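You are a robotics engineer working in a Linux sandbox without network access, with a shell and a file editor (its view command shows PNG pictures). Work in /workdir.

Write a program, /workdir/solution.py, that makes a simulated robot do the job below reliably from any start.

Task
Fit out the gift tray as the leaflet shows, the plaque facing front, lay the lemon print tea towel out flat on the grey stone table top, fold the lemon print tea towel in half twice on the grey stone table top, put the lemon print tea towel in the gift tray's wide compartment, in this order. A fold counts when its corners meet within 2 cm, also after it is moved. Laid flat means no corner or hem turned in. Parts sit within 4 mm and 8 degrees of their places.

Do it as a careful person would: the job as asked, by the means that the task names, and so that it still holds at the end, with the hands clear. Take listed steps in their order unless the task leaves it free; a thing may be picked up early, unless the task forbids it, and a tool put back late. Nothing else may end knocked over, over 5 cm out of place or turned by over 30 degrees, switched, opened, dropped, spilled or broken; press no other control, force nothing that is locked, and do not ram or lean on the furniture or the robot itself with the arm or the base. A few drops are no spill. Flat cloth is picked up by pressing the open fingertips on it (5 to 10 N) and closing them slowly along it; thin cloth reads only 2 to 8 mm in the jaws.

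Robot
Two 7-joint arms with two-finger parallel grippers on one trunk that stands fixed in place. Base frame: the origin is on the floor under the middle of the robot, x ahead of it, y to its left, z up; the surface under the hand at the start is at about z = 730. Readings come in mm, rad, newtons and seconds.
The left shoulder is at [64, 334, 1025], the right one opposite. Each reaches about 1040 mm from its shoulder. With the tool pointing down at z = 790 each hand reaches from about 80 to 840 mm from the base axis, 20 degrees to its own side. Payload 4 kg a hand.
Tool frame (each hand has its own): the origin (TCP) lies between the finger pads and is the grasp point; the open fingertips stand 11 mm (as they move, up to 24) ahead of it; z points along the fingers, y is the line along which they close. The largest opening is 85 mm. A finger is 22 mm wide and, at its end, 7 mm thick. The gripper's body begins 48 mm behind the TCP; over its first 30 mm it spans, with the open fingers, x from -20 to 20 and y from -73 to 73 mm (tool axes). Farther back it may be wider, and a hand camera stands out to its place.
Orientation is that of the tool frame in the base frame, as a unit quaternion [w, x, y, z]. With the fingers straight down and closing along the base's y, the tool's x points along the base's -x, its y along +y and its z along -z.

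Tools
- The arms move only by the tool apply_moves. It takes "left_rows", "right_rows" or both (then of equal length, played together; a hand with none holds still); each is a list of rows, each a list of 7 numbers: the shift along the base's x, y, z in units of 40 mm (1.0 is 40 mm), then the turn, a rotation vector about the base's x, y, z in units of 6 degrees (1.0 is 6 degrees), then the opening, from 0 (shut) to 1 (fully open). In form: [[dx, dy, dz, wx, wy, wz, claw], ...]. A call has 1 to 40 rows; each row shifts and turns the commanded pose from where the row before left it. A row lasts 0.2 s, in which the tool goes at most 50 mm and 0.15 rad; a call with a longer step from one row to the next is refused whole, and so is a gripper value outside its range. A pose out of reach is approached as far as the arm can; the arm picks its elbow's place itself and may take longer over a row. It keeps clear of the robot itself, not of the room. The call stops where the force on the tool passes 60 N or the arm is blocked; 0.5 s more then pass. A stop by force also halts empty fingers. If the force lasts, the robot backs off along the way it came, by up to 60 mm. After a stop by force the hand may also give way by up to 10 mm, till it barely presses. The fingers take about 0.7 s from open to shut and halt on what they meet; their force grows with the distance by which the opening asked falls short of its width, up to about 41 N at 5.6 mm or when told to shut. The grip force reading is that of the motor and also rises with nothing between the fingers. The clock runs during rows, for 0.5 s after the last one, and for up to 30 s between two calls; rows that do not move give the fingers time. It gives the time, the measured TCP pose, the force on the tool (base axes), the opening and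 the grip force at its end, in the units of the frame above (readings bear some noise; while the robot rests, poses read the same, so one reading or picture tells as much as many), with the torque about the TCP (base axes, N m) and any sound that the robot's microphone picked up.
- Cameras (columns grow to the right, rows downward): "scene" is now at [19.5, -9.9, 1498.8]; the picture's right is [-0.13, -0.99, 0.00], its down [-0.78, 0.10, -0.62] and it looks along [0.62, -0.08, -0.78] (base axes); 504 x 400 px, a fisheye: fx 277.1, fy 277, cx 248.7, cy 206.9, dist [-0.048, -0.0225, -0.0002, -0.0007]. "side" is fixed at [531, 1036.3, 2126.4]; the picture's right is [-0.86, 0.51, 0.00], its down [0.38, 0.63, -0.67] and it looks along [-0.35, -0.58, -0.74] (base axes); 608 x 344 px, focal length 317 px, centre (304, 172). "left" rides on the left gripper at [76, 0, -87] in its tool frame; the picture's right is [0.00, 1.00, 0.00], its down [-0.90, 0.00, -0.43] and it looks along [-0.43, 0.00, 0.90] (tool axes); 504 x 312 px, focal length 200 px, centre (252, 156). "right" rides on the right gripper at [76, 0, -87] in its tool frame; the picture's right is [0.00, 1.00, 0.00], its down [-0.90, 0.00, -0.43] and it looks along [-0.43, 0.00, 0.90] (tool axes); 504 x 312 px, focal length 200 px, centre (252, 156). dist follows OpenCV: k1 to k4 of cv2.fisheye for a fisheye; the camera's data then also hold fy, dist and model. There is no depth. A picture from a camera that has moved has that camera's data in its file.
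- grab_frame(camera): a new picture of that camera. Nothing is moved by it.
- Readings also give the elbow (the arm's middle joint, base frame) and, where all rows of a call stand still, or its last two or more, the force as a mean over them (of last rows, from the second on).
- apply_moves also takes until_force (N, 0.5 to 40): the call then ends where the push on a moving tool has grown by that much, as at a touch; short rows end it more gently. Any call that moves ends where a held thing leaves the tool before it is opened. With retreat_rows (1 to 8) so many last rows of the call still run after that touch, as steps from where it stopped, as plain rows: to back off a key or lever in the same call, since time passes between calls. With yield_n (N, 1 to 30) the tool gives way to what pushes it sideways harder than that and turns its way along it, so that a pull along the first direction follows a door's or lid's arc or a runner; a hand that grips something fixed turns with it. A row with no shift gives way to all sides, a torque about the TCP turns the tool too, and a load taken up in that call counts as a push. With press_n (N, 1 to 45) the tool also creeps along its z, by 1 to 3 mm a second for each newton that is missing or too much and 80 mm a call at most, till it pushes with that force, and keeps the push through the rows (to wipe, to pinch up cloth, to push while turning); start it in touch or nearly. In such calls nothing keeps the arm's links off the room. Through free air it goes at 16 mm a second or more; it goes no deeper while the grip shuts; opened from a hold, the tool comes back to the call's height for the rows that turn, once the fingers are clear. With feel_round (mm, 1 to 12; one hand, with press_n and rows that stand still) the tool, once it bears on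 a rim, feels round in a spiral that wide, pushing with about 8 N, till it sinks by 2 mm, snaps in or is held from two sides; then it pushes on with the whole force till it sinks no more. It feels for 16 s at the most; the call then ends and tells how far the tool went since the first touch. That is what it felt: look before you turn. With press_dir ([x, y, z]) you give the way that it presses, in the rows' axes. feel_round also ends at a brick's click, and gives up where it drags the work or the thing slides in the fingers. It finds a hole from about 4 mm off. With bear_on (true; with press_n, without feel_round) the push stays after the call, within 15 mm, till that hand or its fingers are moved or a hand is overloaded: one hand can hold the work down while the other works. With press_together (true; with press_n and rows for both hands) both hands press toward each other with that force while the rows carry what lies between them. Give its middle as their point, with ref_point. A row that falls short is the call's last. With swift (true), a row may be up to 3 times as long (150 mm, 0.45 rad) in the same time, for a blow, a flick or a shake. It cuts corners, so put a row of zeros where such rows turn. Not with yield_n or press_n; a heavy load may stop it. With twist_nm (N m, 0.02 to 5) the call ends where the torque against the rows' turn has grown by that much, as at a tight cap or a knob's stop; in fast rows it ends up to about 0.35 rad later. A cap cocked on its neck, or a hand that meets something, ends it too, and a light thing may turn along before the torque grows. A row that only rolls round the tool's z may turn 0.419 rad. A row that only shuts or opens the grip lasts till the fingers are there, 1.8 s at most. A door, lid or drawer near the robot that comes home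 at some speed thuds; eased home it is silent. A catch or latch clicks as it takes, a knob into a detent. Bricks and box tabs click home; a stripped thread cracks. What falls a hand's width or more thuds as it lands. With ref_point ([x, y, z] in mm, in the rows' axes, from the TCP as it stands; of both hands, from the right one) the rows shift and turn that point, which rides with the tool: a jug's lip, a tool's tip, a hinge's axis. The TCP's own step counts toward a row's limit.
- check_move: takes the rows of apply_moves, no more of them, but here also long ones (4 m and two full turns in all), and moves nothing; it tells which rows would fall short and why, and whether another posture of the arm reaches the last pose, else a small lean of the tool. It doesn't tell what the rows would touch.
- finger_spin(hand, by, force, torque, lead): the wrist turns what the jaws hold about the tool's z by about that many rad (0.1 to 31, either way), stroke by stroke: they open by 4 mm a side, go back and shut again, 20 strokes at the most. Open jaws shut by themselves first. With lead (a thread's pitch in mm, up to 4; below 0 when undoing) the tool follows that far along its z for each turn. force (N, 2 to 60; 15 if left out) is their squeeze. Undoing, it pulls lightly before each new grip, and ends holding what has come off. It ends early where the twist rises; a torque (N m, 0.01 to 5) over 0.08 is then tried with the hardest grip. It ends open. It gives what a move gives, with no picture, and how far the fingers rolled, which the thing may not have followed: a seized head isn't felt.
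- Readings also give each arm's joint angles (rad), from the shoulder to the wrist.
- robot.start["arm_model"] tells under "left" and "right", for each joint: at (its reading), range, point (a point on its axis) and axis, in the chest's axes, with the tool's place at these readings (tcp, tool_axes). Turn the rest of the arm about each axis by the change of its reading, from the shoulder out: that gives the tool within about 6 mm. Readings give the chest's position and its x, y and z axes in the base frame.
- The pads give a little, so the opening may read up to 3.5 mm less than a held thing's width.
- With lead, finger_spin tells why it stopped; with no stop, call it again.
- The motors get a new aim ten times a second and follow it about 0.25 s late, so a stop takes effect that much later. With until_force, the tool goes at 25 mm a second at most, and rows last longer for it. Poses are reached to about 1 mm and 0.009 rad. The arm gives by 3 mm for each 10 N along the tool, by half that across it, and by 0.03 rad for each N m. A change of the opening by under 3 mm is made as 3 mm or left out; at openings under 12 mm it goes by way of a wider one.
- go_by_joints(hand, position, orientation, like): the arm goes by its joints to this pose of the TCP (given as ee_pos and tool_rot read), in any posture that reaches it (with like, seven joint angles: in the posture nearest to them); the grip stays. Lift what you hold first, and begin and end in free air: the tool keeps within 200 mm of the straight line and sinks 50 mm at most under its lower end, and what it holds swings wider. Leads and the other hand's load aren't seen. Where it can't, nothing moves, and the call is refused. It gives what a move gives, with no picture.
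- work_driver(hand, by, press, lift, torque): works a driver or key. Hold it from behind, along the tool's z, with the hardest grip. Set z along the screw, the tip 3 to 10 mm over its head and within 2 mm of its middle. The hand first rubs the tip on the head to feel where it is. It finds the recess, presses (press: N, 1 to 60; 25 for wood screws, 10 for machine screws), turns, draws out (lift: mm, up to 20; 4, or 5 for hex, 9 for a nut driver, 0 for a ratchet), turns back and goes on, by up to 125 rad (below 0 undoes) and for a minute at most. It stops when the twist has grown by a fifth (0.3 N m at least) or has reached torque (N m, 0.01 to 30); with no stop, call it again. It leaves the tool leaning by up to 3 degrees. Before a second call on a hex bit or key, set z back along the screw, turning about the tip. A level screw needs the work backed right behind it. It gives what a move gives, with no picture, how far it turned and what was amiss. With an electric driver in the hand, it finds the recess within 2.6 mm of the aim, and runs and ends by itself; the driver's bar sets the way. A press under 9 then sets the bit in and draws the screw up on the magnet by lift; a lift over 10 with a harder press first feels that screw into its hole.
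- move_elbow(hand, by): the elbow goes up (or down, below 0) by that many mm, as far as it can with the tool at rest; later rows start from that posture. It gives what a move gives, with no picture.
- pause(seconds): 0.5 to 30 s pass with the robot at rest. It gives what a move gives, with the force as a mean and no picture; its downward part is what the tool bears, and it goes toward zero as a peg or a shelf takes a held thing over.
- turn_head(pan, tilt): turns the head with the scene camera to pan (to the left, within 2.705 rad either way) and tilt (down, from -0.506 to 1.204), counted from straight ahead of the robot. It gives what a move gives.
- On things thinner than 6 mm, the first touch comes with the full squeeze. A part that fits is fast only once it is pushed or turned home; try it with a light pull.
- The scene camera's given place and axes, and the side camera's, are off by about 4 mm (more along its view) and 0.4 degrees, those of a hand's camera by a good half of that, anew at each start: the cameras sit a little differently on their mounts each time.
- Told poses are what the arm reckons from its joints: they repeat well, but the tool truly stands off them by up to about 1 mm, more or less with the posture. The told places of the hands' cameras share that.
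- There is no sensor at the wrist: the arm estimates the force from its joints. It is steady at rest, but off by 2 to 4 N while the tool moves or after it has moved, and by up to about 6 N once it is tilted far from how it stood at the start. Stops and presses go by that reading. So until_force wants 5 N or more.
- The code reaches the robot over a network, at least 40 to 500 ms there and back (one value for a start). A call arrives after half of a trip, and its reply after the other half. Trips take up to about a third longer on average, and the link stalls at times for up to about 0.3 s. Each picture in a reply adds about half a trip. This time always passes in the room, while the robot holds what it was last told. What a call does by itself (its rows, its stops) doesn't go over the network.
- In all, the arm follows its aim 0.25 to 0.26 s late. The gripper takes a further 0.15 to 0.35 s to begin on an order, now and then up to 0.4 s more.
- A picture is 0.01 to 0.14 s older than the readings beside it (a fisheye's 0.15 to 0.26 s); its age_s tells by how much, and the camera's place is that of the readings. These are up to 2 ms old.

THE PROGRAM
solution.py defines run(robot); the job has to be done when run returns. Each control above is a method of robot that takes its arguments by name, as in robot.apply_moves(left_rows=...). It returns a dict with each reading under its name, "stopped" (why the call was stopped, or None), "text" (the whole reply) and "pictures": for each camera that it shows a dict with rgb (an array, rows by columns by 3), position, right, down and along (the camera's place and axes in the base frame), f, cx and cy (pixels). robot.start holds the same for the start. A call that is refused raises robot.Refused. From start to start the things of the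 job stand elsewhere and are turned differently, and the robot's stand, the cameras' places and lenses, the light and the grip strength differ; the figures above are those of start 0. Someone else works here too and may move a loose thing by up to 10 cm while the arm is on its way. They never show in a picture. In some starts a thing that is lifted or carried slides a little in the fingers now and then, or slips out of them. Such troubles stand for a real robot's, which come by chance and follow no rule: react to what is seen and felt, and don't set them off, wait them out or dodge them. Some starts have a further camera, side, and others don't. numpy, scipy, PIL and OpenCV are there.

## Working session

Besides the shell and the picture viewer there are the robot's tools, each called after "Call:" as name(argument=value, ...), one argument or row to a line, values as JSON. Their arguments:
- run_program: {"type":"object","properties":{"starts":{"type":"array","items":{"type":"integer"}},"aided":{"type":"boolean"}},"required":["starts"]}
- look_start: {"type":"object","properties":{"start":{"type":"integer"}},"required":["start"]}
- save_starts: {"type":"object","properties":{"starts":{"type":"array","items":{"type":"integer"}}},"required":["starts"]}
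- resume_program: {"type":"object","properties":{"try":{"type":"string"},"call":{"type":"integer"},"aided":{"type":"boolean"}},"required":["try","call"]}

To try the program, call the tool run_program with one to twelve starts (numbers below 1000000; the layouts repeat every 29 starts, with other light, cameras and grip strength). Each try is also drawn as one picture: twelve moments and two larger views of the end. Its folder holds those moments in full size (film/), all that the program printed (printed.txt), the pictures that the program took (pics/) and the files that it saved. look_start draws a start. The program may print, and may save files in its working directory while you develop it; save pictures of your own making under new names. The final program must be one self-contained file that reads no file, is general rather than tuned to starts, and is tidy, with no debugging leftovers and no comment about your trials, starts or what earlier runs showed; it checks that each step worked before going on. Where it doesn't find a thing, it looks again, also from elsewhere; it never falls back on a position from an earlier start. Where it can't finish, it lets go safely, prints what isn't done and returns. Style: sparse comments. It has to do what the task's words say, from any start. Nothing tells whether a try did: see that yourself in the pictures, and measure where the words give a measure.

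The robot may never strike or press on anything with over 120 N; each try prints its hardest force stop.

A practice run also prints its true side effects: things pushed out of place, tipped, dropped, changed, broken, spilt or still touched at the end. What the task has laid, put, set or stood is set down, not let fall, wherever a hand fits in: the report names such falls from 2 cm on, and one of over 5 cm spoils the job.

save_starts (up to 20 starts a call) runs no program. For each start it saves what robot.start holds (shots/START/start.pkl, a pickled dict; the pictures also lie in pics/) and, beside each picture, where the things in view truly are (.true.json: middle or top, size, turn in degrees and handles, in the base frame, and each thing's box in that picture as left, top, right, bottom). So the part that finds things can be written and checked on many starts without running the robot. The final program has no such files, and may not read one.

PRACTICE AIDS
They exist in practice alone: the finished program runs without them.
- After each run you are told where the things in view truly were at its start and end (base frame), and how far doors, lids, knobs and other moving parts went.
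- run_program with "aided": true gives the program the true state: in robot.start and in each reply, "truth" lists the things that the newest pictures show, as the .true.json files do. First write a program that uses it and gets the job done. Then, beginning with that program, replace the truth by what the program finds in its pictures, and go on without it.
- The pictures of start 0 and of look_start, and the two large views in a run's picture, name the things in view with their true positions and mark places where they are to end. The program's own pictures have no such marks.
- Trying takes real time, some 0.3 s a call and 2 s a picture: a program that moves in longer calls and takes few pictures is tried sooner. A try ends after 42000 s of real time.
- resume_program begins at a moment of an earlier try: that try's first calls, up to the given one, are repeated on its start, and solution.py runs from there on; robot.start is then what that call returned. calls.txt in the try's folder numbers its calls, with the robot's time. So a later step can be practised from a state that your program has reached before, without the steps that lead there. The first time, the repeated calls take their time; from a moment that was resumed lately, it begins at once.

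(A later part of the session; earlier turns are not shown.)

```bash
cd /workdir && cat src/h_parts.py src/i_fitter.py
```

```text
FITS = "right"
SLIDE, SPIN, FREE = (0, 1), (0, 1, 5), (0, 1, 2, 3, 4, 5)


def ranked(scored):
    return sorted(scored, key=lambda pair: -pair[1])


def lathe(*profile):
    """Pieces (corner points, coloured) of a turned body, from rows of (height, radius, coloured above)."""
    circles = [(np.array([at(r * direction(a), z) for a in range(0, 360, 15)]), shown) for z, r, shown in profile]
    return [(np.vstack([a, b]), shown) for (a, shown), (b, _) in zip(circles, circles[1:])]


def painted(canvas, pic, corner, place, pieces):
    """Draws convex pieces, the nearest last, on a cut-out of a picture that is three times enlarged."""
    canvas, eye = canvas.copy(), place.into(pic["position"])[2]
    uv = (project(pic, place.out([points for points, _ in pieces])) - corner) * 3 + 1
    for k in np.argsort([-abs(points[:, 2].mean() - eye) for points, _ in pieces]):
        cv2.fillConvexPoly(canvas, cv2.convexHull(np.round(16 * uv[k].clip(-3000, 3000)).astype(np.int32)), pieces[k][1], shift=4)
    return canvas


def plaque_print():
    """Spots on the plaque's face and their colours: a lemon, leaves and a word within a dark border."""
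    y, z = grid_of(np.arange(-29, 29.5), np.arange(-16, 29.5)).T
    colours = np.tile([1.0, 0.95, 0.85], (len(y), 1))
    green, yellow = (0.2, 0.45, 0.15), (1.0, 0.85, 0.15)
    for a, b, wide, high, colour in ((-11.5, 7.5, 4, 7, green), (-9.5, 24, 6, 4, green), (9.5, 17, 5, 6, green),
                                     (3.3, 9.5, 7.5, 11.5, yellow), (0, -10, 19, 3, (0.7, 0.68, 0.68))):
        colours[np.hypot((y - a) / wide, (z - b) / high) < 1] = colour
    colours[np.maximum(abs(y), z) == 28] = (0.2, 0.2, 0.4)
    colours = ndimage.gaussian_filter(colours.reshape(59, -1, 3), (0.8, 1.3, 0)).reshape(-1, 3)
    return np.c_[0 * y + 2, y, z], colours - colours.mean(0)


class Part:
    """A thing that goes into the tray. Its frame is at its middle, with z up and a plate's face toward x."""

    enough = 0.77
    patches = [(False, (0, 0, 24)), (False, (0, 0, 10)), (True, (0, 0, 0)), (True, (0, 0, -11))]

    def __init__(self, name, colour, half, pieces, grip, seat, seat_yaw=0, lying=90, sunk=(8, INSERT_TOP)):
        self.name, self.colour, self.half, self.pieces = name, colour, np.array(half, float), pieces
        self.grip, self.seat, self.seat_yaw, self.lying = grip * UP, at(seat, sunk[0] + half[2]), seat_yaw, lying
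        self.round, self.depth = half[0] == half[1], sunk[1] - sunk[0]
        self.corners = grid_of(*[(-1, 1)] * 3) * self.half

    def resting(self, ground, yaw, lying=False):
        return Place(ground + min(self.half[0], 19.3) * UP, yaw, self.lying) if lying else Place(ground + self.half[2] * UP, yaw)

    def lies_flat(self, place):
        return not self.round and abs(place.R[2, 0]) > 0.95

    def solid(self, place):
        if self.round and place.tilt < 10:
            return post(place.origin, self.half[0], self.half[2])
        return box(place, -self.half, self.half)

    def across(self, side):
        return 2 * self.half[0 if side % 180 else 1]

    def likeness(self, pic):
        if self.colour not in pic:
            pic[self.colour] = likeness(pic["colour"], self.colour) * pic["free"]
        return pic[self.colour]

    def judge(self, pic, near, tray):
        """A score, up to 1, for how well the part at a place close to this one explains the picture."""
        uv = project(pic, near.out(self.corners + 10 * np.sign(self.corners)))
        size = pic["free"].shape[::-1]
        low, high = np.clip(uv.min(0), 0, size).astype(int), np.clip(uv.max(0), 0, size).astype(int)
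        if (high - low).min() < 4:
            return lambda place: 0.0
        seen, free = (image[low[1]:high[1], low[0]:high[0]] for image in (self.likeness(pic), pic["free"]))
        blank = np.zeros(3 * np.array(seen.shape), np.float32)
        if self.round:
            blank = painted(blank, pic, low, tray.inner(at(self.seat, INSERT_TOP)), RING) * seen.repeat(3, 0).repeat(3, 1)
        seen = cv2.GaussianBlur(seen - blank[1::3, 1::3], (0, 0), 0.9)

        def score(place):
            drawn = cv2.resize(painted(blank, pic, low, place, self.pieces) - blank, seen.shape[::-1], interpolation=cv2.INTER_AREA)
            in_view = ramp(abs(drawn * free).sum() / (abs(drawn).sum() + 1), -0.6, 0.7)
            drawn = cv2.GaussianBlur(drawn * free, (0, 0), 0.9)
            return in_view * (drawn * seen).sum() / np.sqrt(((drawn ** 2).sum() + 1) * ((seen ** 2).sum() + 1))
        return score


class Plaque(Part):
    enough = 0.64
    patches = [(lying, (2, 3.3, 9.5)) for lying in (False, True)]
    spots, colours = plaque_print()

    def judge(self, pic, near, tray):
        def score(place):
            eye = unit(place.into(pic["position"]))
            uv = project(pic, place.out(self.spots)).astype(np.float32)[None]
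            free = cv2.remap(pic["free"], uv, None, cv2.INTER_NEAREST)[0] > 0
            if eye[0] < 0.2 or free.mean() < 0.6:
                return 0.0
            seen = cv2.remap(pic["colour"], uv, None, cv2.INTER_LINEAR)[0, free]
            return float(unit((seen - seen.mean(0)).ravel()) @ unit(self.colours[free].ravel()))
        return score


RING = lathe((0, RING_RADIUS + 2, 1), (0, 14, 0), (0.1, 14, 0))
CUP = lathe((-26, 13, 1), (-14, 15, 1), (3, 18.5, 0), (19, 19.6, 1), (26, 20.3, 1)) + lathe((26, 17.3, 0), (26, 17.3, 0))
LEMON = lathe((-25, 15, 1), (-13, 16, 1), (-5, 18.7, 1), (3, 19.5, 1), (11, 17.7, 1), (18, 13, 1), (24, 5, 1))
SLAT = [(grid_of((-3, 3), (-133, 133), (-23, 23)), 1)]
DIVIDER = Part("divider", "brown", (3, 133, 23), SLAT, 8, GROOVES, sunk=(TRAY_FLOOR, TRAY_TOP))
PLAQUE = Plaque("plaque", "yellow", (2, 30, 30), [], 18, SLOT, -90, lying=-90)
CANDLE = Part("candle", "orange", (19.5, 19.5, 25), LEMON, 6, RINGS["orange"])
CUPS = [Part(colour + " cup", colour, (20.3, 20.3, 26), CUP, 14, RINGS[colour], lying=79) for colour in ("green", "yellow", "blue")]
PARTS = [DIVIDER, PLAQUE, CANDLE] + CUPS


class Finder(Surveyor):
    """Finds the parts, standing or lying."""

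    def __init__(self, robot):
        super().__init__(robot)
        self.places = {}

    def note(self, part, place):
        self.places[part], self.solids[part.name] = place, [part.solid(place)]

    def seat(self, part):
        return self.tray.inner(part.seat, part.seat_yaw)

    def rest(self, part, p, yaw=0.0, lying=False):
        """Where a part over p would rest."""
        seat = self.seat(part).origin
        if norm(at(p, seat[2]) - seat) < 9 and not lying:
            return Place(at(p, seat[2]), yaw)
        board, tray = (place.into(at(p, 0))[:2] for place in (self.board, self.tray))
        if all(abs(tray) < (142, 130)):
            top = INSERT_TOP if tray[0] > 58 else TRAY_FLOOR
        else:
            top = BOARD_TOP * all(abs(board) < BOARD_HALF + 7 * (not lying))
        return part.resting(at(p, self.floor() + top), yaw, lying)

    def fitted(self, pics, part, place, freedom=None):
        """The place near this one that explains the pictures best, and its score."""
        judges = [part.judge(pic, place, self.tray) for pic in pics]
        freedom = freedom or (SLIDE if part.round and place.tilt < 10 else SPIN)
        axes = (np.eye(6) * np.repeat([1, 57 / part.half.max()], 3))[list(freedom)]
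        misfit = lambda x: -np.mean([judge(place.moved(x @ axes)) for judge in judges])
        start = min(grid_of(*[range(-6, 7, 3)] * 2) @ np.eye(2, len(axes)), key=misfit)
        simplex = start + 2.5 * np.eye(len(axes) + 1, len(axes))
        best = minimize(misfit, start, method="Nelder-Mead", options=dict(initial_simplex=simplex, xatol=0.08, fatol=1, maxfev=60 * len(axes)))
        return place.moved(best.x @ axes), -best.fun

    def guesses(self, pic, part):
        """Places at which the part would give the patches of its colour."""
        on_table = box(self.table, (0, -TABLE_HALF, 0), (640, TABLE_HALF + 20, 99))(on_level(pic, pixels(pic), self.floor() + 25)) < 0
        mask = (part.likeness(pic) > 0.4) & on_table
        if part not in CUPS:
            mask = opened(mask, 1 + (part is CANDLE))
        for blob in blobs(near(mask, 2), 60):
            outline = cv2.convexHull(pixels(pic)[blob & mask].astype(np.float32))[:, 0]
            spot = on_level(pic, outline.mean(0), self.floor() + 25)
            for lying, patch in part.patches:
                spots = on_level(pic, outline, self.rest(part, spot, 0, lying).out(patch)[2])
                middle, sides, yaw = cv2.minAreaRect(spots[:, :2].astype(np.float32))
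                yaws = [yaw + 90 * (sides[0] > sides[1])] if part is DIVIDER else range(0, 360, 360 if part.round and not lying else 20)
                if max(sides) > 0.45 * part.half.max():
                    places = [self.rest(part, middle, yaw, lying) for yaw in yaws]
                    yield [place.moved(np.r_[at(-place.R @ patch, 0), 0, 0, 0]) for place in places]

    def sightings(self, pic, part):
        """Places at which the part may rest, with their scores, the likeliest first. The towel's lemons resemble a lying yellow cup."""
        found = []
        for places in self.guesses(pic, part):
            judge = part.judge(pic, places[0], self.tray)
            found.append(ranked((place, judge(place)) for place in places)[0])
        found = [self.fitted([pic], part, place) for place, _ in ranked(found)[:10]]
        return ranked((place, score - 0.15 * (part is CUPS[1] and place.tilt > 45)) for place, score in found)

    def take_stock(self, pic, parts):
        for part in parts:
            for place, score in self.sightings(pic, part)[:1] if part.round else ():
                if score > part.enough:
                    self.note(part, place)

    def peer(self, part, place, eye):
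        """From two slanting close looks, the place of a part that may lean or lie on something, and its score."""
        facing = part is PLAQUE and place.tilt < 45
        middle = place.yaw + 180 if facing else self.arm[FITS].azimuth(place.origin)
        swings = np.array([70, 50, 90, 30, 110, 10, -20]) / (1 + facing)
        pics = [self.look(FITS, place.origin, 210, middle + side * swings, 52 if facing else 30) for side in (-1, 1)]
        turned = [place.R]
        if part is not PLAQUE:
            turned += [Place(UP, place.yaw + yaw, tilt).R for tilt in range(0, 181, 20) for yaw in range(0, 360, 30 if part.round else 360)]
        found, ray = [], (eye - place.origin) / (eye - place.origin)[2]
        for rise in range(-16, 49, 8):
            places = [Place(place.origin + rise * ray, 0, R=R) for R in turned]
            judges = [part.judge(pic, places[0], self.tray) for pic in pics]
            found += ranked((each, sum(judge(each) for judge in judges)) for each in places)[:2]
        place, score = ranked(self.fitted(pics, part, each, FREE) for each, _ in ranked(found)[:5])[0]
        yaws = [place.yaw, place.yaw + 180, heading(place.R[:, 2]), heading(-place.R[:, 2])]
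        rests = [self.rest(part, place.origin, yaw, 45 < place.tilt < 135) for yaw in yaws]
        return ranked([(place, score - (1 if part is CANDLE and place.tilt > 135 else 0.03))] + [self.fitted(pics, part, each) for each in rests])[0]

    def suspects(self, part, last):
        """Where the part may be, each with the place it was seen from: near its last place first, then all over the table."""
        known = [(place, place.origin + UP) for each, place in self.places.items() if each is part]
        yield from known if part is PLAQUE else ()
        u, v, _ = np.clip(self.table.into(last), [170, -380, 0], [380, 420, 0])
        for spot in ((v, u), (330, 200), (60, 200), (-200, 200), (-400, 200), (480, 250), (150, 420), (-150, 420)):
            with suppress(Trouble):
                pic = self.overview(*spot, 80 * ramp(spot[0], -400, 0))
                yield from [(place, pic["position"]) for place, score in self.sightings(pic, part)[:3] if score > 0.68 * part.enough]
            yield from known

    def locate(self, part, last):
        tried = []
        for place, eye in self.suspects(part, last):
            if all(norm(place.origin - spot) > 20 for spot in tried):
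                tried.append(place.origin)
                with suppress(Trouble):
                    place, score = self.peer(part, place, eye)
                    if score > part.enough:
                        return self.note(part, place)
        raise Lost(f"the {part.name} is not to be seen")

    def confirmed(self, pic, part, place, within=9.0):
        """The place of a part as a close picture shows it, None if it isn't about there."""
        found, score = self.fitted([pic], part, place)
        return found if score > 0.77 * part.enough and norm(found.origin - place.origin) < within else None

    def centred(self, pic, place):
        """The standing divider, shifted along its length till it lies between the ends of its top edge."""
        ends = np.array([[0, 1, 0], [0, -1, 0]])
        offsets, clear = falls(pic, -pic["colour"][..., 1], place.out((ends + UP) * DIVIDER.half), ends @ place.R.T, 9)
        return place.inner(offsets @ ends / 2) if clear.all() else place


PITCHES = np.arange(-80, 81, 10)
AHEAD, PLAY, SAG = 10.0, 9.0, 34.0
CARRY_HEIGHT = 150.0


def from_front(place):
    """The target, distance, yaws and pitch of a look at a standing plate's face."""
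    return place.origin, 190, place.yaw + 180 + np.array([0, 20, -20, 40, -40]), 52


class Holds:
    """What each way for a hand to hold a part in one place costs, by pitch and by the side of the camera."""

    def __init__(self, mover, part, place, h=FITS):
        self.part, self.place, self.hand = part, place, h
        self.sides = np.arange(0, 360, 15 if part.round else 90)
        self.costs = np.full((len(PITCHES), len(self.sides)), np.inf)
        low = [name for name in mover.solids if name not in ("room", "leaflet")]
        for i, j in np.ndindex(self.costs.shape):
            p, R = self.pose(i, j)
            opening = part.across(self.sides[j]) + PLAY
            if opening < JAW and R[2, 2] < -0.55 and mover.arm[h].strain(p, R) < 1:
                points, radii = mover.arm[h].balls(p, R, opening)
                if (points[:, 2] - radii).min() > mover.floor() + 1:
                    self.costs[i, j] = mover.cost(h, p, R, opening, (part.name,), (0, 80), 5) + (PITCHES[i] / 70) ** 2
            if np.isfinite(self.costs[i, j]):
                self.costs[i, j] += 3 * max(0, 1 - mover.clearance(h, p, R, opening, low) / 18) ** 2 + 8 * R[2, 1] ** 2

    def pose(self, i, j, place=None, held=None):
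        """A plate that lies flat is taken by its edges with the lowest corners of the fingers."""
        place = place or self.place
        R = place.R @ tool(self.sides[j], PITCHES[i])
        if held is None:
            held = [-10 * np.tanh(9 * R[2, 0]), 0, 20] - 4 * R[2] if self.part.lies_flat(place) else AHEAD * UP
        return place.out(self.part.grip) - R @ held, R


class Carry:
    """The best way to take a part from one place to another: a pitch, and a side at either end."""

    def __init__(self, source, target, extra=0.0):
        self.source, self.target, self.part, self.hand = source, target, source.part, source.hand
        costs = source.costs[:, :, None] + target.costs[:, None, :]
        if not self.part.round:
            period = 180 if self.part is DIVIDER else 360
            costs += np.where((source.sides[:, None] - target.sides) % period, np.inf, 4 * (source.sides % 180 == 0))
        self.cost = costs.min() + extra
        self.pitch, self.first, self.last = np.unravel_index(costs.argmin(), costs.shape)
        self.across = self.part.across(source.sides[self.first])
        self.held = AHEAD * UP

    def start(self, place=None):
        return self.source.pose(self.pitch, self.first, place)

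    def end(self, place=None):
        return self.target.pose(self.pitch, self.last, place, self.held)


class Fitter(Finder):
    """Brings the parts to their seats."""

    def settle(self, h, p, R):
        """Takes out what the arm falls short of a pose."""
        self.go(h, p, R)
        for _ in range(2):
            if not self.there(h, p, R, 0.7, 0.3):
                self.go(h, self.aim[h][0] + 0.9 * (p - self.pos(h)), R @ self.rot(h).T @ self.aim[h][1])

    def bench(self, part, h):
        """A free spot, in the tray or on the board, at which a part is set down to be taken anew."""
        others = [each.name for each in PARTS if each is not part]
        if h == FITS:
            spots = [self.tray.out([-44, y, TRAY_FLOOR]) for y in (0, -55, 55)]
        else:
            spots = [self.board.out([56, y, BOARD_TOP]) for y in (0, -45, 45)]
        return max(spots, key=lambda spot: min(self.room(spot + 20 * UP, others), 60))

    def detours(self, source, seat):
        """Carries to the bench. A lying part may first have to be laid another way round."""
        part, h = source.part, source.hand
        spot = self.bench(part, h)
        for yaw in [0] if part.round else self.tray.yaw + np.array([-37, 37]) if part is DIVIDER else range(0, 360, 20):
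            place = part.resting(spot, yaw)
            with suppress(Trouble):
                if part is PLAQUE:
                    self.view_pose(FITS, *from_front(place))
                yield Carry(source, Holds(self, part, place, h), Carry(Holds(self, part, place), seat).cost + 2 + 2 * (h != FITS))
        for swing in (0, 50, -50, 90, -90) if source.costs[abs(PITCHES) < 55].min() > 4 else ():
            place = part.resting(spot, self.arm[FITS].azimuth(spot) + 180 * part.round + swing, True)
            yield Carry(source, Holds(self, part, place, h), Holds(self, part, place).costs[abs(PITCHES) < 55].min() + 7)

    def plan(self, part):
        place, seat = self.places[part], Holds(self, part, self.seat(part))
        source = Holds(self, part, place)
        carries = [Carry(source, seat, 0 if place.tilt < 3 else np.inf)]
        if carries[0].cost > 2:
            carries += self.detours(source, seat)
            if part is not DIVIDER and self.table.into(place.origin)[1] > 100:
                carries += self.detours(Holds(self, part, place, other(FITS)), seat)
        best = min(carries, key=lambda carry: carry.cost)
        if best.cost == np.inf:
            raise Trouble(f"the {part.name} cannot be reached")
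        return best, best.target is seat

    def sighted(self, carry, opening):
        """Looks at the part from close by, just before it is taken."""
        h, part, place = carry.hand, carry.part, carry.source.place
        p, R = carry.start()
        if part is DIVIDER:
            yaw = self.arm[h].azimuth(place.origin)
            pic = self.look(h, place.origin, 230, yaw + wrap(2 * (place.yaw - yaw)) / 2 + np.array([0, 180, 20, -20, 40, -40]), 10)
        elif part is PLAQUE and place.tilt < 45:
            pic = self.look(h, *from_front(place))
        elif unit(place.origin - p - R @ (CAMERA_AT - 40 * UP))[2] > -0.35 or part is PLAQUE:
            pic = self.look(h, place.origin, 190)
        else:
            self.travel(h, p - 40 * R[:, 2], R, self.floor() + CARRY_HEIGHT, opening)
            pic = self.frame(h)
        found = self.confirmed(pic, part, place, 20 if part is DIVIDER else 9)
        if found and part.round and place.tilt == 0:
            found = self.confirmed(pic, part, self.rest(part, found.origin, found.yaw))
        if found is None:
            raise Trouble(f"the {part.name} is not where it was")
        return self.centred(pic, found) if part is DIVIDER else found

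    def pick(self, carry):
        h, part, across = carry.hand, carry.part, carry.across
        opening = across + max([PLAY] + [w for w in (14, 22) if self.clearance(h, *carry.start(), across + w, (part.name,)) > 3])
        place = self.sighted(carry, opening)
        p, R = carry.start(place)
        way = -UP if part.lies_flat(place) else R[:, 2]
        if not self.there(h, p - 40 * way, R, 15, 20) or not part.round:
            self.travel(h, p - 50 * way, R, self.floor() + CARRY_HEIGHT, opening)
        self.settle(h, p - 34 * way, R)
        if part.lies_flat(place):
            self.touch(h, self.aim[h][0] + 44 * way)
            self.go(h, self.pos(h) + 2.5 * UP)
        elif self.touch(h, self.aim[h][0] + 34 * way, 12):
            raise Trouble(f"the fingers meet something at the {part.name}")
        self.grip(h, max(across - 9, 0))
        if not max(across - 8, 0.8) < self.width(h) < across + 4:
            raise Trouble(f"the {part.name} is not in the fingers")
        p, R = self.pose(h)
        self.load[h] = (place.out(part.corners) - p) @ R
        carry.held = (place.out(part.grip) - p) @ R * [1, 0, 1]
        del self.solids[part.name]
        self.go(h, self.aim[h][0] + 24 * UP, step=12)

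    def hover(self, h, p, R):
        width = self.width(h)
        self.travel(h, p, R, self.floor() + CARRY_HEIGHT)
        if self.width(h) < width - 2.5:
            raise Slipped("the part is no longer in the fingers")

    def release(self, h):
        self.aim[h] = self.aim[h] if self.there(h, *self.aim[h], 3) else self.pose(h)
        self.load.pop(h, None)
        with suppress(Slipped):
            self.grip(h, min(self.width(h) + PLAY + 1, JAW))
        p, R = self.aim[h]
        with suppress(Slipped):
            self.move({h: [(p - 34 * R[:, 2], R), (p - 34 * R[:, 2] + 30 * UP, R)]}, step=18)

    def set_down(self, carry, place):
        p, R = carry.end(place)
        self.hover(carry.hand, p + SAG * UP, R)
        self.touch(carry.hand, p - 6 * UP)
        short = self.pos(carry.hand)[2] - p[2]
        self.release(carry.hand)
        self.note(carry.part, place)
        if short > 7:
            raise Trouble(f"the {carry.part.name} has come down on something")

    def insert(self, carry):
        """Lowers the part into its seat, a plate with a slight stir that lets both its ends in; tells whether it went down."""
        part = carry.part
        for looked_again in (False, True):
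            p, R = carry.end(self.seat(part))
            self.hover(FITS, p + (part.depth + 45) * UP, R)
            if self.follow_tray(self.frame(FITS)) or looked_again:
                break
            self.find_tray()
        p, R = carry.end(self.seat(part))
        self.settle(FITS, p + (part.depth + SAG) * UP, R)
        (mouth, R), claw = self.aim[FITS], self.claw[FITS]
        mouth = mouth - SAG * UP
        stir = [] if part.round else [mouth + 1.6 * direction(50 * k) + (1 - k / 2) * UP for k in range(15)] + [mouth - 7 * UP]
        self.move({FITS: [(q, R) for q in stir + [mouth - (part.depth + 9) * UP]]}, until_force=7)
        if self.pos(FITS)[2] > p[2] + 3:
            feel = {"feel_round": 3} if self.pos(FITS)[2] > p[2] + 7 else {}
            self.play({FITS: [(*self.aim[FITS], claw)] * 5}, press_n=14, press_dir=DOWN, **feel)
        return self.pos(FITS)[2] < p[2] + 3.5 + part.depth / 4

    def is_near_seat(self, part, mm, degrees):
        place = self.places[part]
        return norm(place.origin - self.seat(part).origin) < mm and min(place.tilt, 180 - place.tilt * (part is DIVIDER)) < degrees

    def is_seated(self, part):
        yaws = self.tray.yaw + np.array([0, 20, -20, 180, 160, 200, 40, -40, 140, 220, 90, -90])
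        pic = self.look(FITS, self.tray.out([80, -15 * (part is PLAQUE), INSERT_TOP]), 250, yaws, 36)
        if not self.follow_tray(pic):
            pic = self.find_tray()
        return self.confirmed(pic, part, self.seat(part), 12 if part is DIVIDER else 5) is not None

    def advance(self, part):
        """Takes a part to its seat, or to where it can be taken better; tells whether it is seated."""
        carry, final = self.plan(part)
        if carry.hand != FITS:
            self.park(FITS)
        self.pick(carry)
        if not final:
            self.set_down(carry, carry.target.place)
        elif any(self.insert(carry) for attempt in range(2)) or part is not DIVIDER:
            self.release(FITS)
            self.note(part, self.seat(part))
            if not self.is_seated(part):
                raise Trouble(f"the {part.name} does not sit right")
            return True
        else:
            self.set_down(carry, part.resting(self.bench(part, FITS), self.tray.yaw + 37))
        return False

    def clear_hands(self):
        for h in HANDS:
            if h in self.load or self.pos(h)[2] < self.floor() + 90:
                self.release(h)
        if self.arm["left"].azimuth(self.pos("left")) < 50:
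            self.park("left", 55)

    def fit(self, part):
        last = None if part in self.places else self.board.origin
        for attempt in range(10):
            try:
                if last is not None:
                    self.locate(part, last)
                    if self.is_near_seat(part, 6, 20) and (self.is_seated(part) or self.is_near_seat(part, 4, 8)):
                        return
                if self.advance(part):
                    return
                last = None
            except Lost:
                raise
            except Trouble:
                held = [self.pos(h) for h in self.load]
                last = held[0] if held else self.places.get(part, self.board).origin
            self.clear_hands()
        raise Trouble(f"the {part.name} is not in its place")

    def fit_out(self):
        pic = self.survey()
        self.note(DIVIDER, self.board.inner([60, 0, BOARD_TOP + 23]))
        self.note(PLAQUE, self.board.inner([-27.6, 121.5, BOARD_TOP + 30], -90))
        for k, part in enumerate(PARTS):
            self.take_stock(self.find_board() if k else pic, PARTS[k:])
            self.fit(part)
```

```bash
cd /workdir && grep -l "TRAY FAILED\|seated" runs/*/out.txt | sed 's/runs.//; s/_start.*//' | sort | uniq -c | tail -n 12; for r in 072 073 074 075 076 077 078 082; do for d in runs/${r}_start*; do [ -f $d/out.txt ] && grep -B3 "slips out of the fingers c" $d/out.txt | grep "cost\|slips" | sed "s/^/${d##runs\/} /" | cut -c1-120; done; done 2>/dev/null
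```

```text
     12 015
     12 022
     12 023
     12 034
     12 035
     12 070
     12 072
     12 073
     12 074
     12 082
072_start165 plaque r cost 0.0 0 w4 seat c56
072_start165     TROUBLE ing slips out of the fingers c70 [322.0, -270.0, 151.0] 0.0
073_start175 divider r cost 0.0 0 w6 seat c27
073_start175     TROUBLE ing slips out of the fingers c38 [231.0, 160.0, 151.0] 0.0
074_start184     TROUBLE ing slips out of the fingers c121 [136.0, -545.0, 91.0] 50.9
074_start184 plaque r cost 4.0 -10 w60 seat c157
074_start184     TROUBLE ing slips out of the fingers c171 [224.0, -479.0, 149.0] 49.2
074_start189 green cup l cost 4.4 30 w41 bench0 c100
074_start189     TROUBLE ing slips out of the fingers c112 [262.0, -130.0, 350.0] 85.2
074_start189 green cup r cost 3.2 -50 w41 bench0 c124
074_start189     TROUBLE ing slips out of the fingers c132 [270.0, 428.0, 55.0] 31.6
082_start195 plaque r cost 0.6 -30 w4 seat c53
082_start195     TROUBLE ing slips out of the fingers c63 [362.0, -272.0, 152.0] 0.0
082_start197 candle r cost 0.0 0 w39 seat c110
082_start197     TROUBLE ing slips out of the fingers c116 [78.0, 340.0, 73.0] 28.3
082_start198     TROUBLE ing slips out of the fingers c75 [276.0, -519.0, 120.0] 0.0
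082_start198 plaque r cost 0.2 -20 w4 seat c147
082_start198     TROUBLE ing slips out of the fingers c158 [172.0, -383.0, 150.0] 0.0
082_start199 divider r cost 0.0 0 w6 seat c25
082_start199     TROUBLE ing slips out of the fingers c36 [197.0, 20.0, 149.0] 0.0
```

```bash
cd /workdir && cat t64.py | head -20; cat sb.py | head -30; python3 t64.py 082_start195 "plaque" 62 68; python3 t64.py 082_start198 "plaque" 156 162;  python3 t64.py 082_start198 "plaque" 53 78 | tail -n 12; python3 t64.py 082_start197 "candle" 112 122; sed -n '50,78p' runs/082_start198/calls.txt | cut -c1-110
```

```text
from lib import *
run,name,a,b=sys.argv[1],sys.argv[2],int(sys.argv[3]),int(sys.argv[4])
L=pickle.load(open(f'runs/{run}/log.pkl','rb'))
last=None
for i,e in enumerate(L[a-1:b],a):
    t=e[2].get('truth')
    if not t: continue
    o=[x for x in (t.values() if isinstance(t,dict) else t) if any(n in x['name'] for n in name.split(','))]
    s=[(x['name'][:8],np.round(x.get('centre',x.get('top'))).astype(int).tolist(),round(x.get('yaw',0)),x.get('tilt')) for x in o]
    if s!=last: print(i,e[0][:5],s)
    last=s
"""sb.py RUN scale cols start:first-last[:cam] ...: grabbed pictures of several starts"""
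from lib import *
k=float(sys.argv[2]); sel=[]
for a in sys.argv[4:]:
    s,r,*cam=a.split(':'); run=f'{sys.argv[1]}_start{s}'; lo,hi=map(int,(r+'-'+r).split('-')[:2]); L=pickle.load(open(f'runs/{run}/log.pkl','rb'))
    fs=[f for f in sorted(glob.glob(f'runs/{run}/pics/*.png')) if not os.path.basename(f).startswith('000')]
    idx=[i+1 for i,e in enumerate(L) if e[0]=='grab_frame']
    if len(fs)!=len(idx): print('count',len(fs),len(idx))
    sel+=[(f,f'{s} {c} {f[-9:-4]}') for f,c in zip(fs[-len(idx):],idx) if lo<=c<=hi and (not cam or cam[0] in f.split('/')[-1])]
cv2.imwrite('v/b.png',mont([cv2.resize(cv2.imread(f)[20:280,62:442],None,fx=k,fy=k,interpolation=cv2.INTER_AREA) for f,c in sel],int(sys.argv[3]),[c for f,c in sel]))
62 apply [('gift pla', [538, 297, 793], -95, 0)]
63 apply [('gift pla', [687, -391, 762], -169, 107)]
64 apply [('gift pla', [671, -407, 732], -158, 90)]
156 apply [('gift pla', [413, -754, 766], 90, 0)]
157 apply [('gift pla', [413, -754, 790], 90, 0)]
158 apply [('gift pla', [462, -802, 738], 15, 90)]
53 apply [('gift pla', [505, -12, 768], -86, 0)]
73 apply [('gift pla', [504, -12, 768], -86, 0)]
74 apply [('gift pla', [504, -13, 792], -86, 0)]
75 apply [('gift pla', [535, -903, 773], -89, 14)]
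112 grab_ [('citrus c', [290, 257, 764], 101, 0)]
115 apply [('citrus c', [289, 258, 765], 102, 0)]
116 apply [('citrus c', [290, 258, 764], 107, 0)]
50 125.6 s apply_moves
51 127.3 s move_elbow
52 127.7 s grab_frame
53 134.0 s apply_moves
54 135.1 s apply_moves
55 136.4 s move_elbow
56 137.9 s apply_moves
57 141.0 s go_by_joints
58 144.1 s go_by_joints
59 147.2 s go_by_joints
60 150.0 s go_by_joints
61 154.0 s go_by_joints
62 159.1 s go_by_joints
63 165.2 s go_by_joints
64 172.6 s go_by_joints
65 179.3 s go_by_joints
66 181.8 s go_by_joints
67 184.3 s go_by_joints
68 188.6 s apply_moves
69 189.8 s apply_moves
70 190.9 s apply_moves
71 192.0 s apply_moves
72 194.3 s apply_moves
73 196.1 s apply_moves
74 197.4 s apply_moves
75 203.9 s apply_moves
76 205.4 s apply_moves
77 207.2 s apply_moves
78 214.1 s apply_moves
```

```bash
cd /workdir && python3 sb.py 082 1.0 4 195:64-72 198:159-172 197:117-128 199:37-46 && cat src/g_scene.py | sed -n 1,221p
```

```text
LEVEL = 730.0
TABLE_DEEP, TABLE_HALF = 800.0, 600.0
TABLE_EDGES = np.vstack([edge([0, -560, 0], [0, 560, 0], [-1, 0, 0], 29), edge([30, TABLE_HALF, 0], [700, TABLE_HALF, 0], [0, 1, 0], 16)])
LEAFLET_EDGES = np.vstack([edge([-195, -96, 3], [195, -96, 3], [0, -135, -262], 10),
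                           edge([-210, -85, 24], [-210, 20, 228], [-1, 0, 0], 8), edge([210, -85, 24], [210, 20, 228], [1, 0, 0], 6)])
BOARD_HALF, BOARD_TOP = np.array([85.0, 140.0]), 8.0
BOARD_EDGES = rectangle(6 * UP, BOARD_HALF, (22, 14))
TRAY_FLOOR, INSERT_TOP, TRAY_TOP = 6.0, 18.0, 36.0
RINGS = {"blue": (100, -98), "yellow": (100, -40), "green": (100, 18), "orange": (100, 76)}
RING_RADIUS = 23.2
SLOT, GROOVES = (100, 116), (54, 0)
TRAY_EDGES = np.vstack([np.r_[at(ring, INSERT_TOP) + RING_RADIUS * direction(a), -direction(a)]
                        for ring in RINGS.values() for a in range(0, 360, 10)])
TRAY_RIM = rectangle(TRAY_TOP * UP, (150, 138), (24, 24))
HUES = {"blue": (238, 42, 0.18), "green": (115, 42, 0.18), "yellow": (53, 13, 0.4), "orange": (29, 12, 0.66),
        "wood": (27, 14, 0.25)}


def likeness(colour, name, saturation=None):
    """From 0 to 1: how much each pixel has the named colour."""
    if name == "brown":
        r, g, b = np.moveaxis(np.log(cv2.GaussianBlur(colour, (0, 0), 0.8) + 0.03), -1, 0)
        return ramp(r - g, 0.09, 0.21) * ramp(r - 2 * g + b - 0.06 * np.maximum(r, -1), -0.04, 0.04) * ramp(g - b, -0.04, 0.04)
    hue, width, least = HUES[name]
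    least = saturation or least
    hsv = cv2.cvtColor(colour, cv2.COLOR_RGB2HSV)
    return ramp(-abs(wrap(hsv[..., 0] - hue)), -1.2 * width, -0.8 * width) * ramp(hsv[..., 1], least - 0.1, least + 0.1)


def stone(colour):
    light, yellow, red = tints(colour)
    return ramp(-np.hypot(yellow, 3 * red), -0.45, -0.08) * ramp(light, 0.35, 0.8)


def remounted(pic, mount):
    """The picture with its camera shifted (mm) and turned (degrees) in its own axes."""
    axes = np.array([pic["right"], pic["down"], pic["along"]])
    right, down, along = Rotation.from_rotvec(np.radians(mount[3:])).as_matrix() @ axes
    return dict(pic, position=pic["position"] + mount[:3] @ axes, right=right, down=down, along=along)


class Surveyor(Seer):
    """Finds the table and what stands on it."""

    def __init__(self, robot):
        super().__init__(robot)
        self.table = Place([250, -250, LEVEL], 0)
        self.tray = self.board = None
        self.mount = np.zeros(6)

    def frame(self, camera):
        pic = super().frame(camera)
        return remounted(pic, self.mount) if camera == "right" else pic

    def gaze(self, target):
        line = target - self.robot.start["pictures"]["scene"]["position"]
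        self.call("turn_head", pan=float(np.radians(heading(line))), tilt=float(min(np.arctan2(-line[2], norm(line[:2])), 1.2)))
        return self.frame("scene")

    def table_in(self, pics):
        views, base = [(pic, stone(pic["colour"])) for pic in pics], Place(LEVEL * UP, 0)
        guesses = grid_of(np.arange(100, 450, 25), np.arange(-750, 400, 25), np.arange(-21, 22, 3))
        guess = best_of(contrast(views, base, TABLE_EDGES[::2], 35), guesses)
        guess, _ = climb(contrast(views, base, TABLE_EDGES, 16), guess, (12, 12, 1.5), 2)
        place, _, fits = snapped(views, Place(at(guess, LEVEL), guess[2]), TABLE_EDGES, (24, 14))
        return place if min(fits.any(0)[:29].sum(), fits.any(0)[29:].sum()) > 5 else None

    def set_table(self, place):
        """The table stands in a corner of the room; in front of it, the side wall has a door."""
        self.table = place
        self.solids["room"] = [box(place, (-2000, -1500, -800), (2000, -TABLE_HALF, 2000)),
                               box(place, (-2000, -1500, -800), (-80, 160 - TABLE_HALF, 2000)),
                               box(place, (TABLE_DEEP - 40, -1500, -800), (2000, 2000, 2000))]

    def leaflet_in(self, pics):
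        views = [(pic, np.log(np.clip(ndimage.grey_closing(pic["colour"][..., 0], 5), 0.7, 2))) for pic in pics]
        guesses = grid_of(np.arange(420, 721, 20), np.arange(-440, 441, 20), np.arange(-130, -49, 8))
        guess = best_of(contrast(views, self.table, LEAFLET_EDGES, 18), guesses)
        guess, _ = climb(contrast(views, self.table, LEAFLET_EDGES, 14), guess, (8, 8, 3), 1)
        guess, score = climb(contrast(views, self.table, LEAFLET_EDGES, 7), guess, (6, 6, 2), 2)
        return Place(self.table.out(at(guess, 0)), self.table.yaw + guess[2]), score

    def tray_in(self, pic):
        """Looks for the row of coloured rings; a ring with its part in it counts half."""
        middle = on_level(pic, [pic["cx"], 0.75 * pic["cy"]], self.floor())
        sheet = Sheet(Place(middle, 0), (-330, -330), (330, 330), 3)
        colour, seen = sheet.draw([pic], INSERT_TOP)
        radius = 3 * np.hypot(*np.mgrid[-11:12, -11:12])
        ring, around = abs(radius - 19.5) < 3.5, abs(radius - 29) < 3.5
        maps = [cv2.filter2D(likeness(colour, name, 0.35) * seen, -1, ring / ring.sum() - around / around.sum()) for name in RINGS]
        maps = [np.minimum(m, 0.6) * cv2.filter2D(stone(colour) * seen, -1, around / around.sum()) for m in maps]
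        best = (-np.inf,)
        for yaw in range(0, 360, 2):
            shifts = Place([0, 0, 0], yaw).out([at(ring, 0) for ring in RINGS.values()]) / sheet.step
            total = sum(np.roll(m, -np.round(shift[:2]).astype(int), (0, 1)) for m, shift in zip(maps, shifts))
            best = max(best, (total.max(), total.argmax(), yaw))
        return self.tray_near(pic, Place(sheet.point(np.unravel_index(best[1], seen.shape)), best[2]))

    def tray_near(self, pic, place):
        return snapped([(pic, pic["colour"].min(-1))], place, TRAY_EDGES, (7, 5, 4))

    def tray_by_rim(self, pic):
        """Looks for the wooden rim near the tray's last place; this works with the rings covered too."""
        views = [(pic, likeness(pic["colour"], "wood"))]
        guesses = grid_of(np.arange(-126, 127, 7), np.arange(-126, 127, 7), np.arange(-30, 31, 3))
        guess = best_of(contrast(views, self.tray, TRAY_RIM[1::3], 6), guesses)
        return snapped(views, self.tray.inner(at(guess, 0), guess[2]), TRAY_RIM, (10, 8))

    def board_in(self, pic, enough=0.4):
        """The place at which the board's edges fit best; its last place if none fits."""
        sheet = Sheet(self.table, (5, 15 - TABLE_HALF), (TABLE_DEEP - 10, TABLE_HALF - 20), 3)
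        colour, seen = sheet.draw([pic], BOARD_TOP)
        seen &= self.room(sheet.points + UP, ("tray", "leaflet")) > 60
        found, guesses = [(self.board, enough)], grid_of(np.arange(-42, 43, 7), np.arange(-42, 43, 7), np.arange(-180, 0, 4))
        for saturation in (0.25, 0.15):
            views, places = [(pic, likeness(pic["colour"], "wood", saturation))], [self.board]
            for blob in blobs(closed(opened((likeness(colour, "wood", saturation) > 0.5) & seen, 2), 4), 2000)[:1]:
                middle = Place(sheet.points[blob].mean(0), self.table.yaw)
                guess = best_of(contrast(views, middle, BOARD_EDGES[::2], 9), guesses)
                places.append(middle.inner(at(guess, 0), guess[2]))
            for place, _, fits in (snapped(views, place, BOARD_EDGES, (14, 8)) for place in places if place):
                found.append((place, fits.mean()))
        return max(found, key=lambda pair: pair[1])[0]

    def set_tray(self, place):
        self.tray = place
        blocks = [((-150, -138), (150, 138), TRAY_FLOOR), ((58, -138), (150, 138), INSERT_TOP),
                  ((-150, -138), (-142, 138), TRAY_TOP), ((142, -138), (150, 138), TRAY_TOP),
                  ((-150, -138), (150, -130), TRAY_TOP), ((-150, 130), (150, 138), TRAY_TOP)]
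        self.solids["tray"] = [box(place, (*low, -50), (*high, top)) for low, high, top in blocks]

    def follow_tray(self, pic):
        """Tells whether the tray shows about where it was."""
        place, _, fits = self.tray_near(pic, self.tray)
        if fits.mean() > 0.3:
            self.set_tray(place)
        return fits.mean() > 0.3

    def set_board(self, place):
        self.board = place
        blocks = [(-BOARD_HALF, BOARD_HALF, BOARD_TOP), ((46, -112), (74, -84), 20), ((46, 84), (74, 112), 20),
                  ((-66, 108), (10, 136), 20)]
        self.solids["board"] = [box(place, (*low, -50), (*high, top)) for low, high, top in blocks]

    def overview(self, v, u=220, yaw=0, h="right"):
        yaws = self.table.yaw + yaw + np.array([0, -15, 15, -30, 30, -45, 45, -60, 60])
        return self.look(h, self.table.out([u, v, 0]), 400, yaws, 12)

    def find_tray(self):
        first = -380 if self.tray is None else max(self.table.into(self.tray.origin)[1], -380)
        for v, u in ((first, 190), (-300, 300), (0, 220), (380, 220)):
            pic = self.overview(v, u)
            place, _, rings = self.tray_in(pic)
            rim = snapped([(pic, likeness(pic["colour"], "wood"))], place, TRAY_RIM, (8,))[2]
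            if rings.mean() > 0.3 and rings.mean() + rim.mean() > 0.8:
                self.set_tray(place)
                return pic
            if self.tray:
                place, _, rim = self.tray_by_rim(pic)
                if rim.mean() > 0.38:
                    self.set_tray(place)
                    self.follow_tray(pic)
                    return pic
        raise Trouble("the tray is not to be seen")

    def find_board(self):
        for k, spot in enumerate(((385, 190, 85), (300, 280, 60), (420, 170, 40), (0, 220, 0), (-380, 220, 0))):
            pic = self.overview(*spot)
            place = self.board_in(pic, max(0.6 - k / 10, 0.4))
            if place:
                self.set_board(place)
                return pic
        raise Trouble("the board with the parts is not to be seen")

    def survey(self):
        """Gives a picture of the board."""
        self.wake()
        self.park("left", 55)
        scenes = []
        for pan in (-20, 0, -45):
            scenes.append(self.gaze(at(560 * direction(pan), LEVEL)))
            table = self.table_in(scenes)
            if table:
                break
        else:
            raise Trouble("the table is not to be seen")
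        self.set_table(table)
        pics = [self.find_tray()]
        scenes.append(self.gaze(table.out([400, -150, 0])))
        pics.append(self.find_board())
        scenes.append(self.frame("scene"))
        self.set_table(snapped([(pic, stone(pic["colour"])) for pic in pics], table, TABLE_EDGES, (30, 12, 8))[0])
        self.leaflet = self.leaflet_in(scenes)[0]
        self.solids["leaflet"] = [easel(self.leaflet, (-215, -104, -50), (215, 96, 270), 26)]
        self.calibrate(pics[0])
        pic = remounted(pics[1], self.mount)
        self.set_board(self.board_in(pic))
        return pic

    def calibrate(self, overview):
        """Learns how the right camera sits on its mount by looking at the rings with the hand turned several ways."""
        p, pics = self.tray.out([45, 0, 125]), [overview]
        yaws = sorted(self.tray.yaw + np.arange(0, 360, 90), key=lambda yaw: wrap(yaw - self.arm["right"].azimuth(p)))
        for yaw in yaws:
            if self.cost("right", p, tool(yaw), JAW) < 2.5:
                self.travel("right", p, tool(yaw))
                pics.append(self.frame("right"))
        marks, rings = [], TRAY_EDGES[:, :3] + RING_RADIUS * TRAY_EDGES[:, 3:]
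        for pic in pics:
            _, points, fits = self.tray_in(pic)
            marks.append((pic, project(pic, points[fits]), rings[fits[0]]))

        def misses(x):
            tray = self.tray.inner(at(x[6:8], 0), x[8])
            spots = [on_level(remounted(pic, x[:6]), uv, self.floor() + INSERT_TOP) - tray.out(ring) for pic, uv, ring in marks]
            return np.r_[np.linalg.norm(np.vstack(spots), axis=1) - RING_RADIUS - x[9], x[:3] / 3, x[3:6] * 3, x[9] * 3]
        x = least_squares(misses, np.zeros(10), loss="soft_l1").x
        self.mount = x[:6]
        self.set_tray(self.tray.inner(at(x[6:8], 0), x[8]))
```

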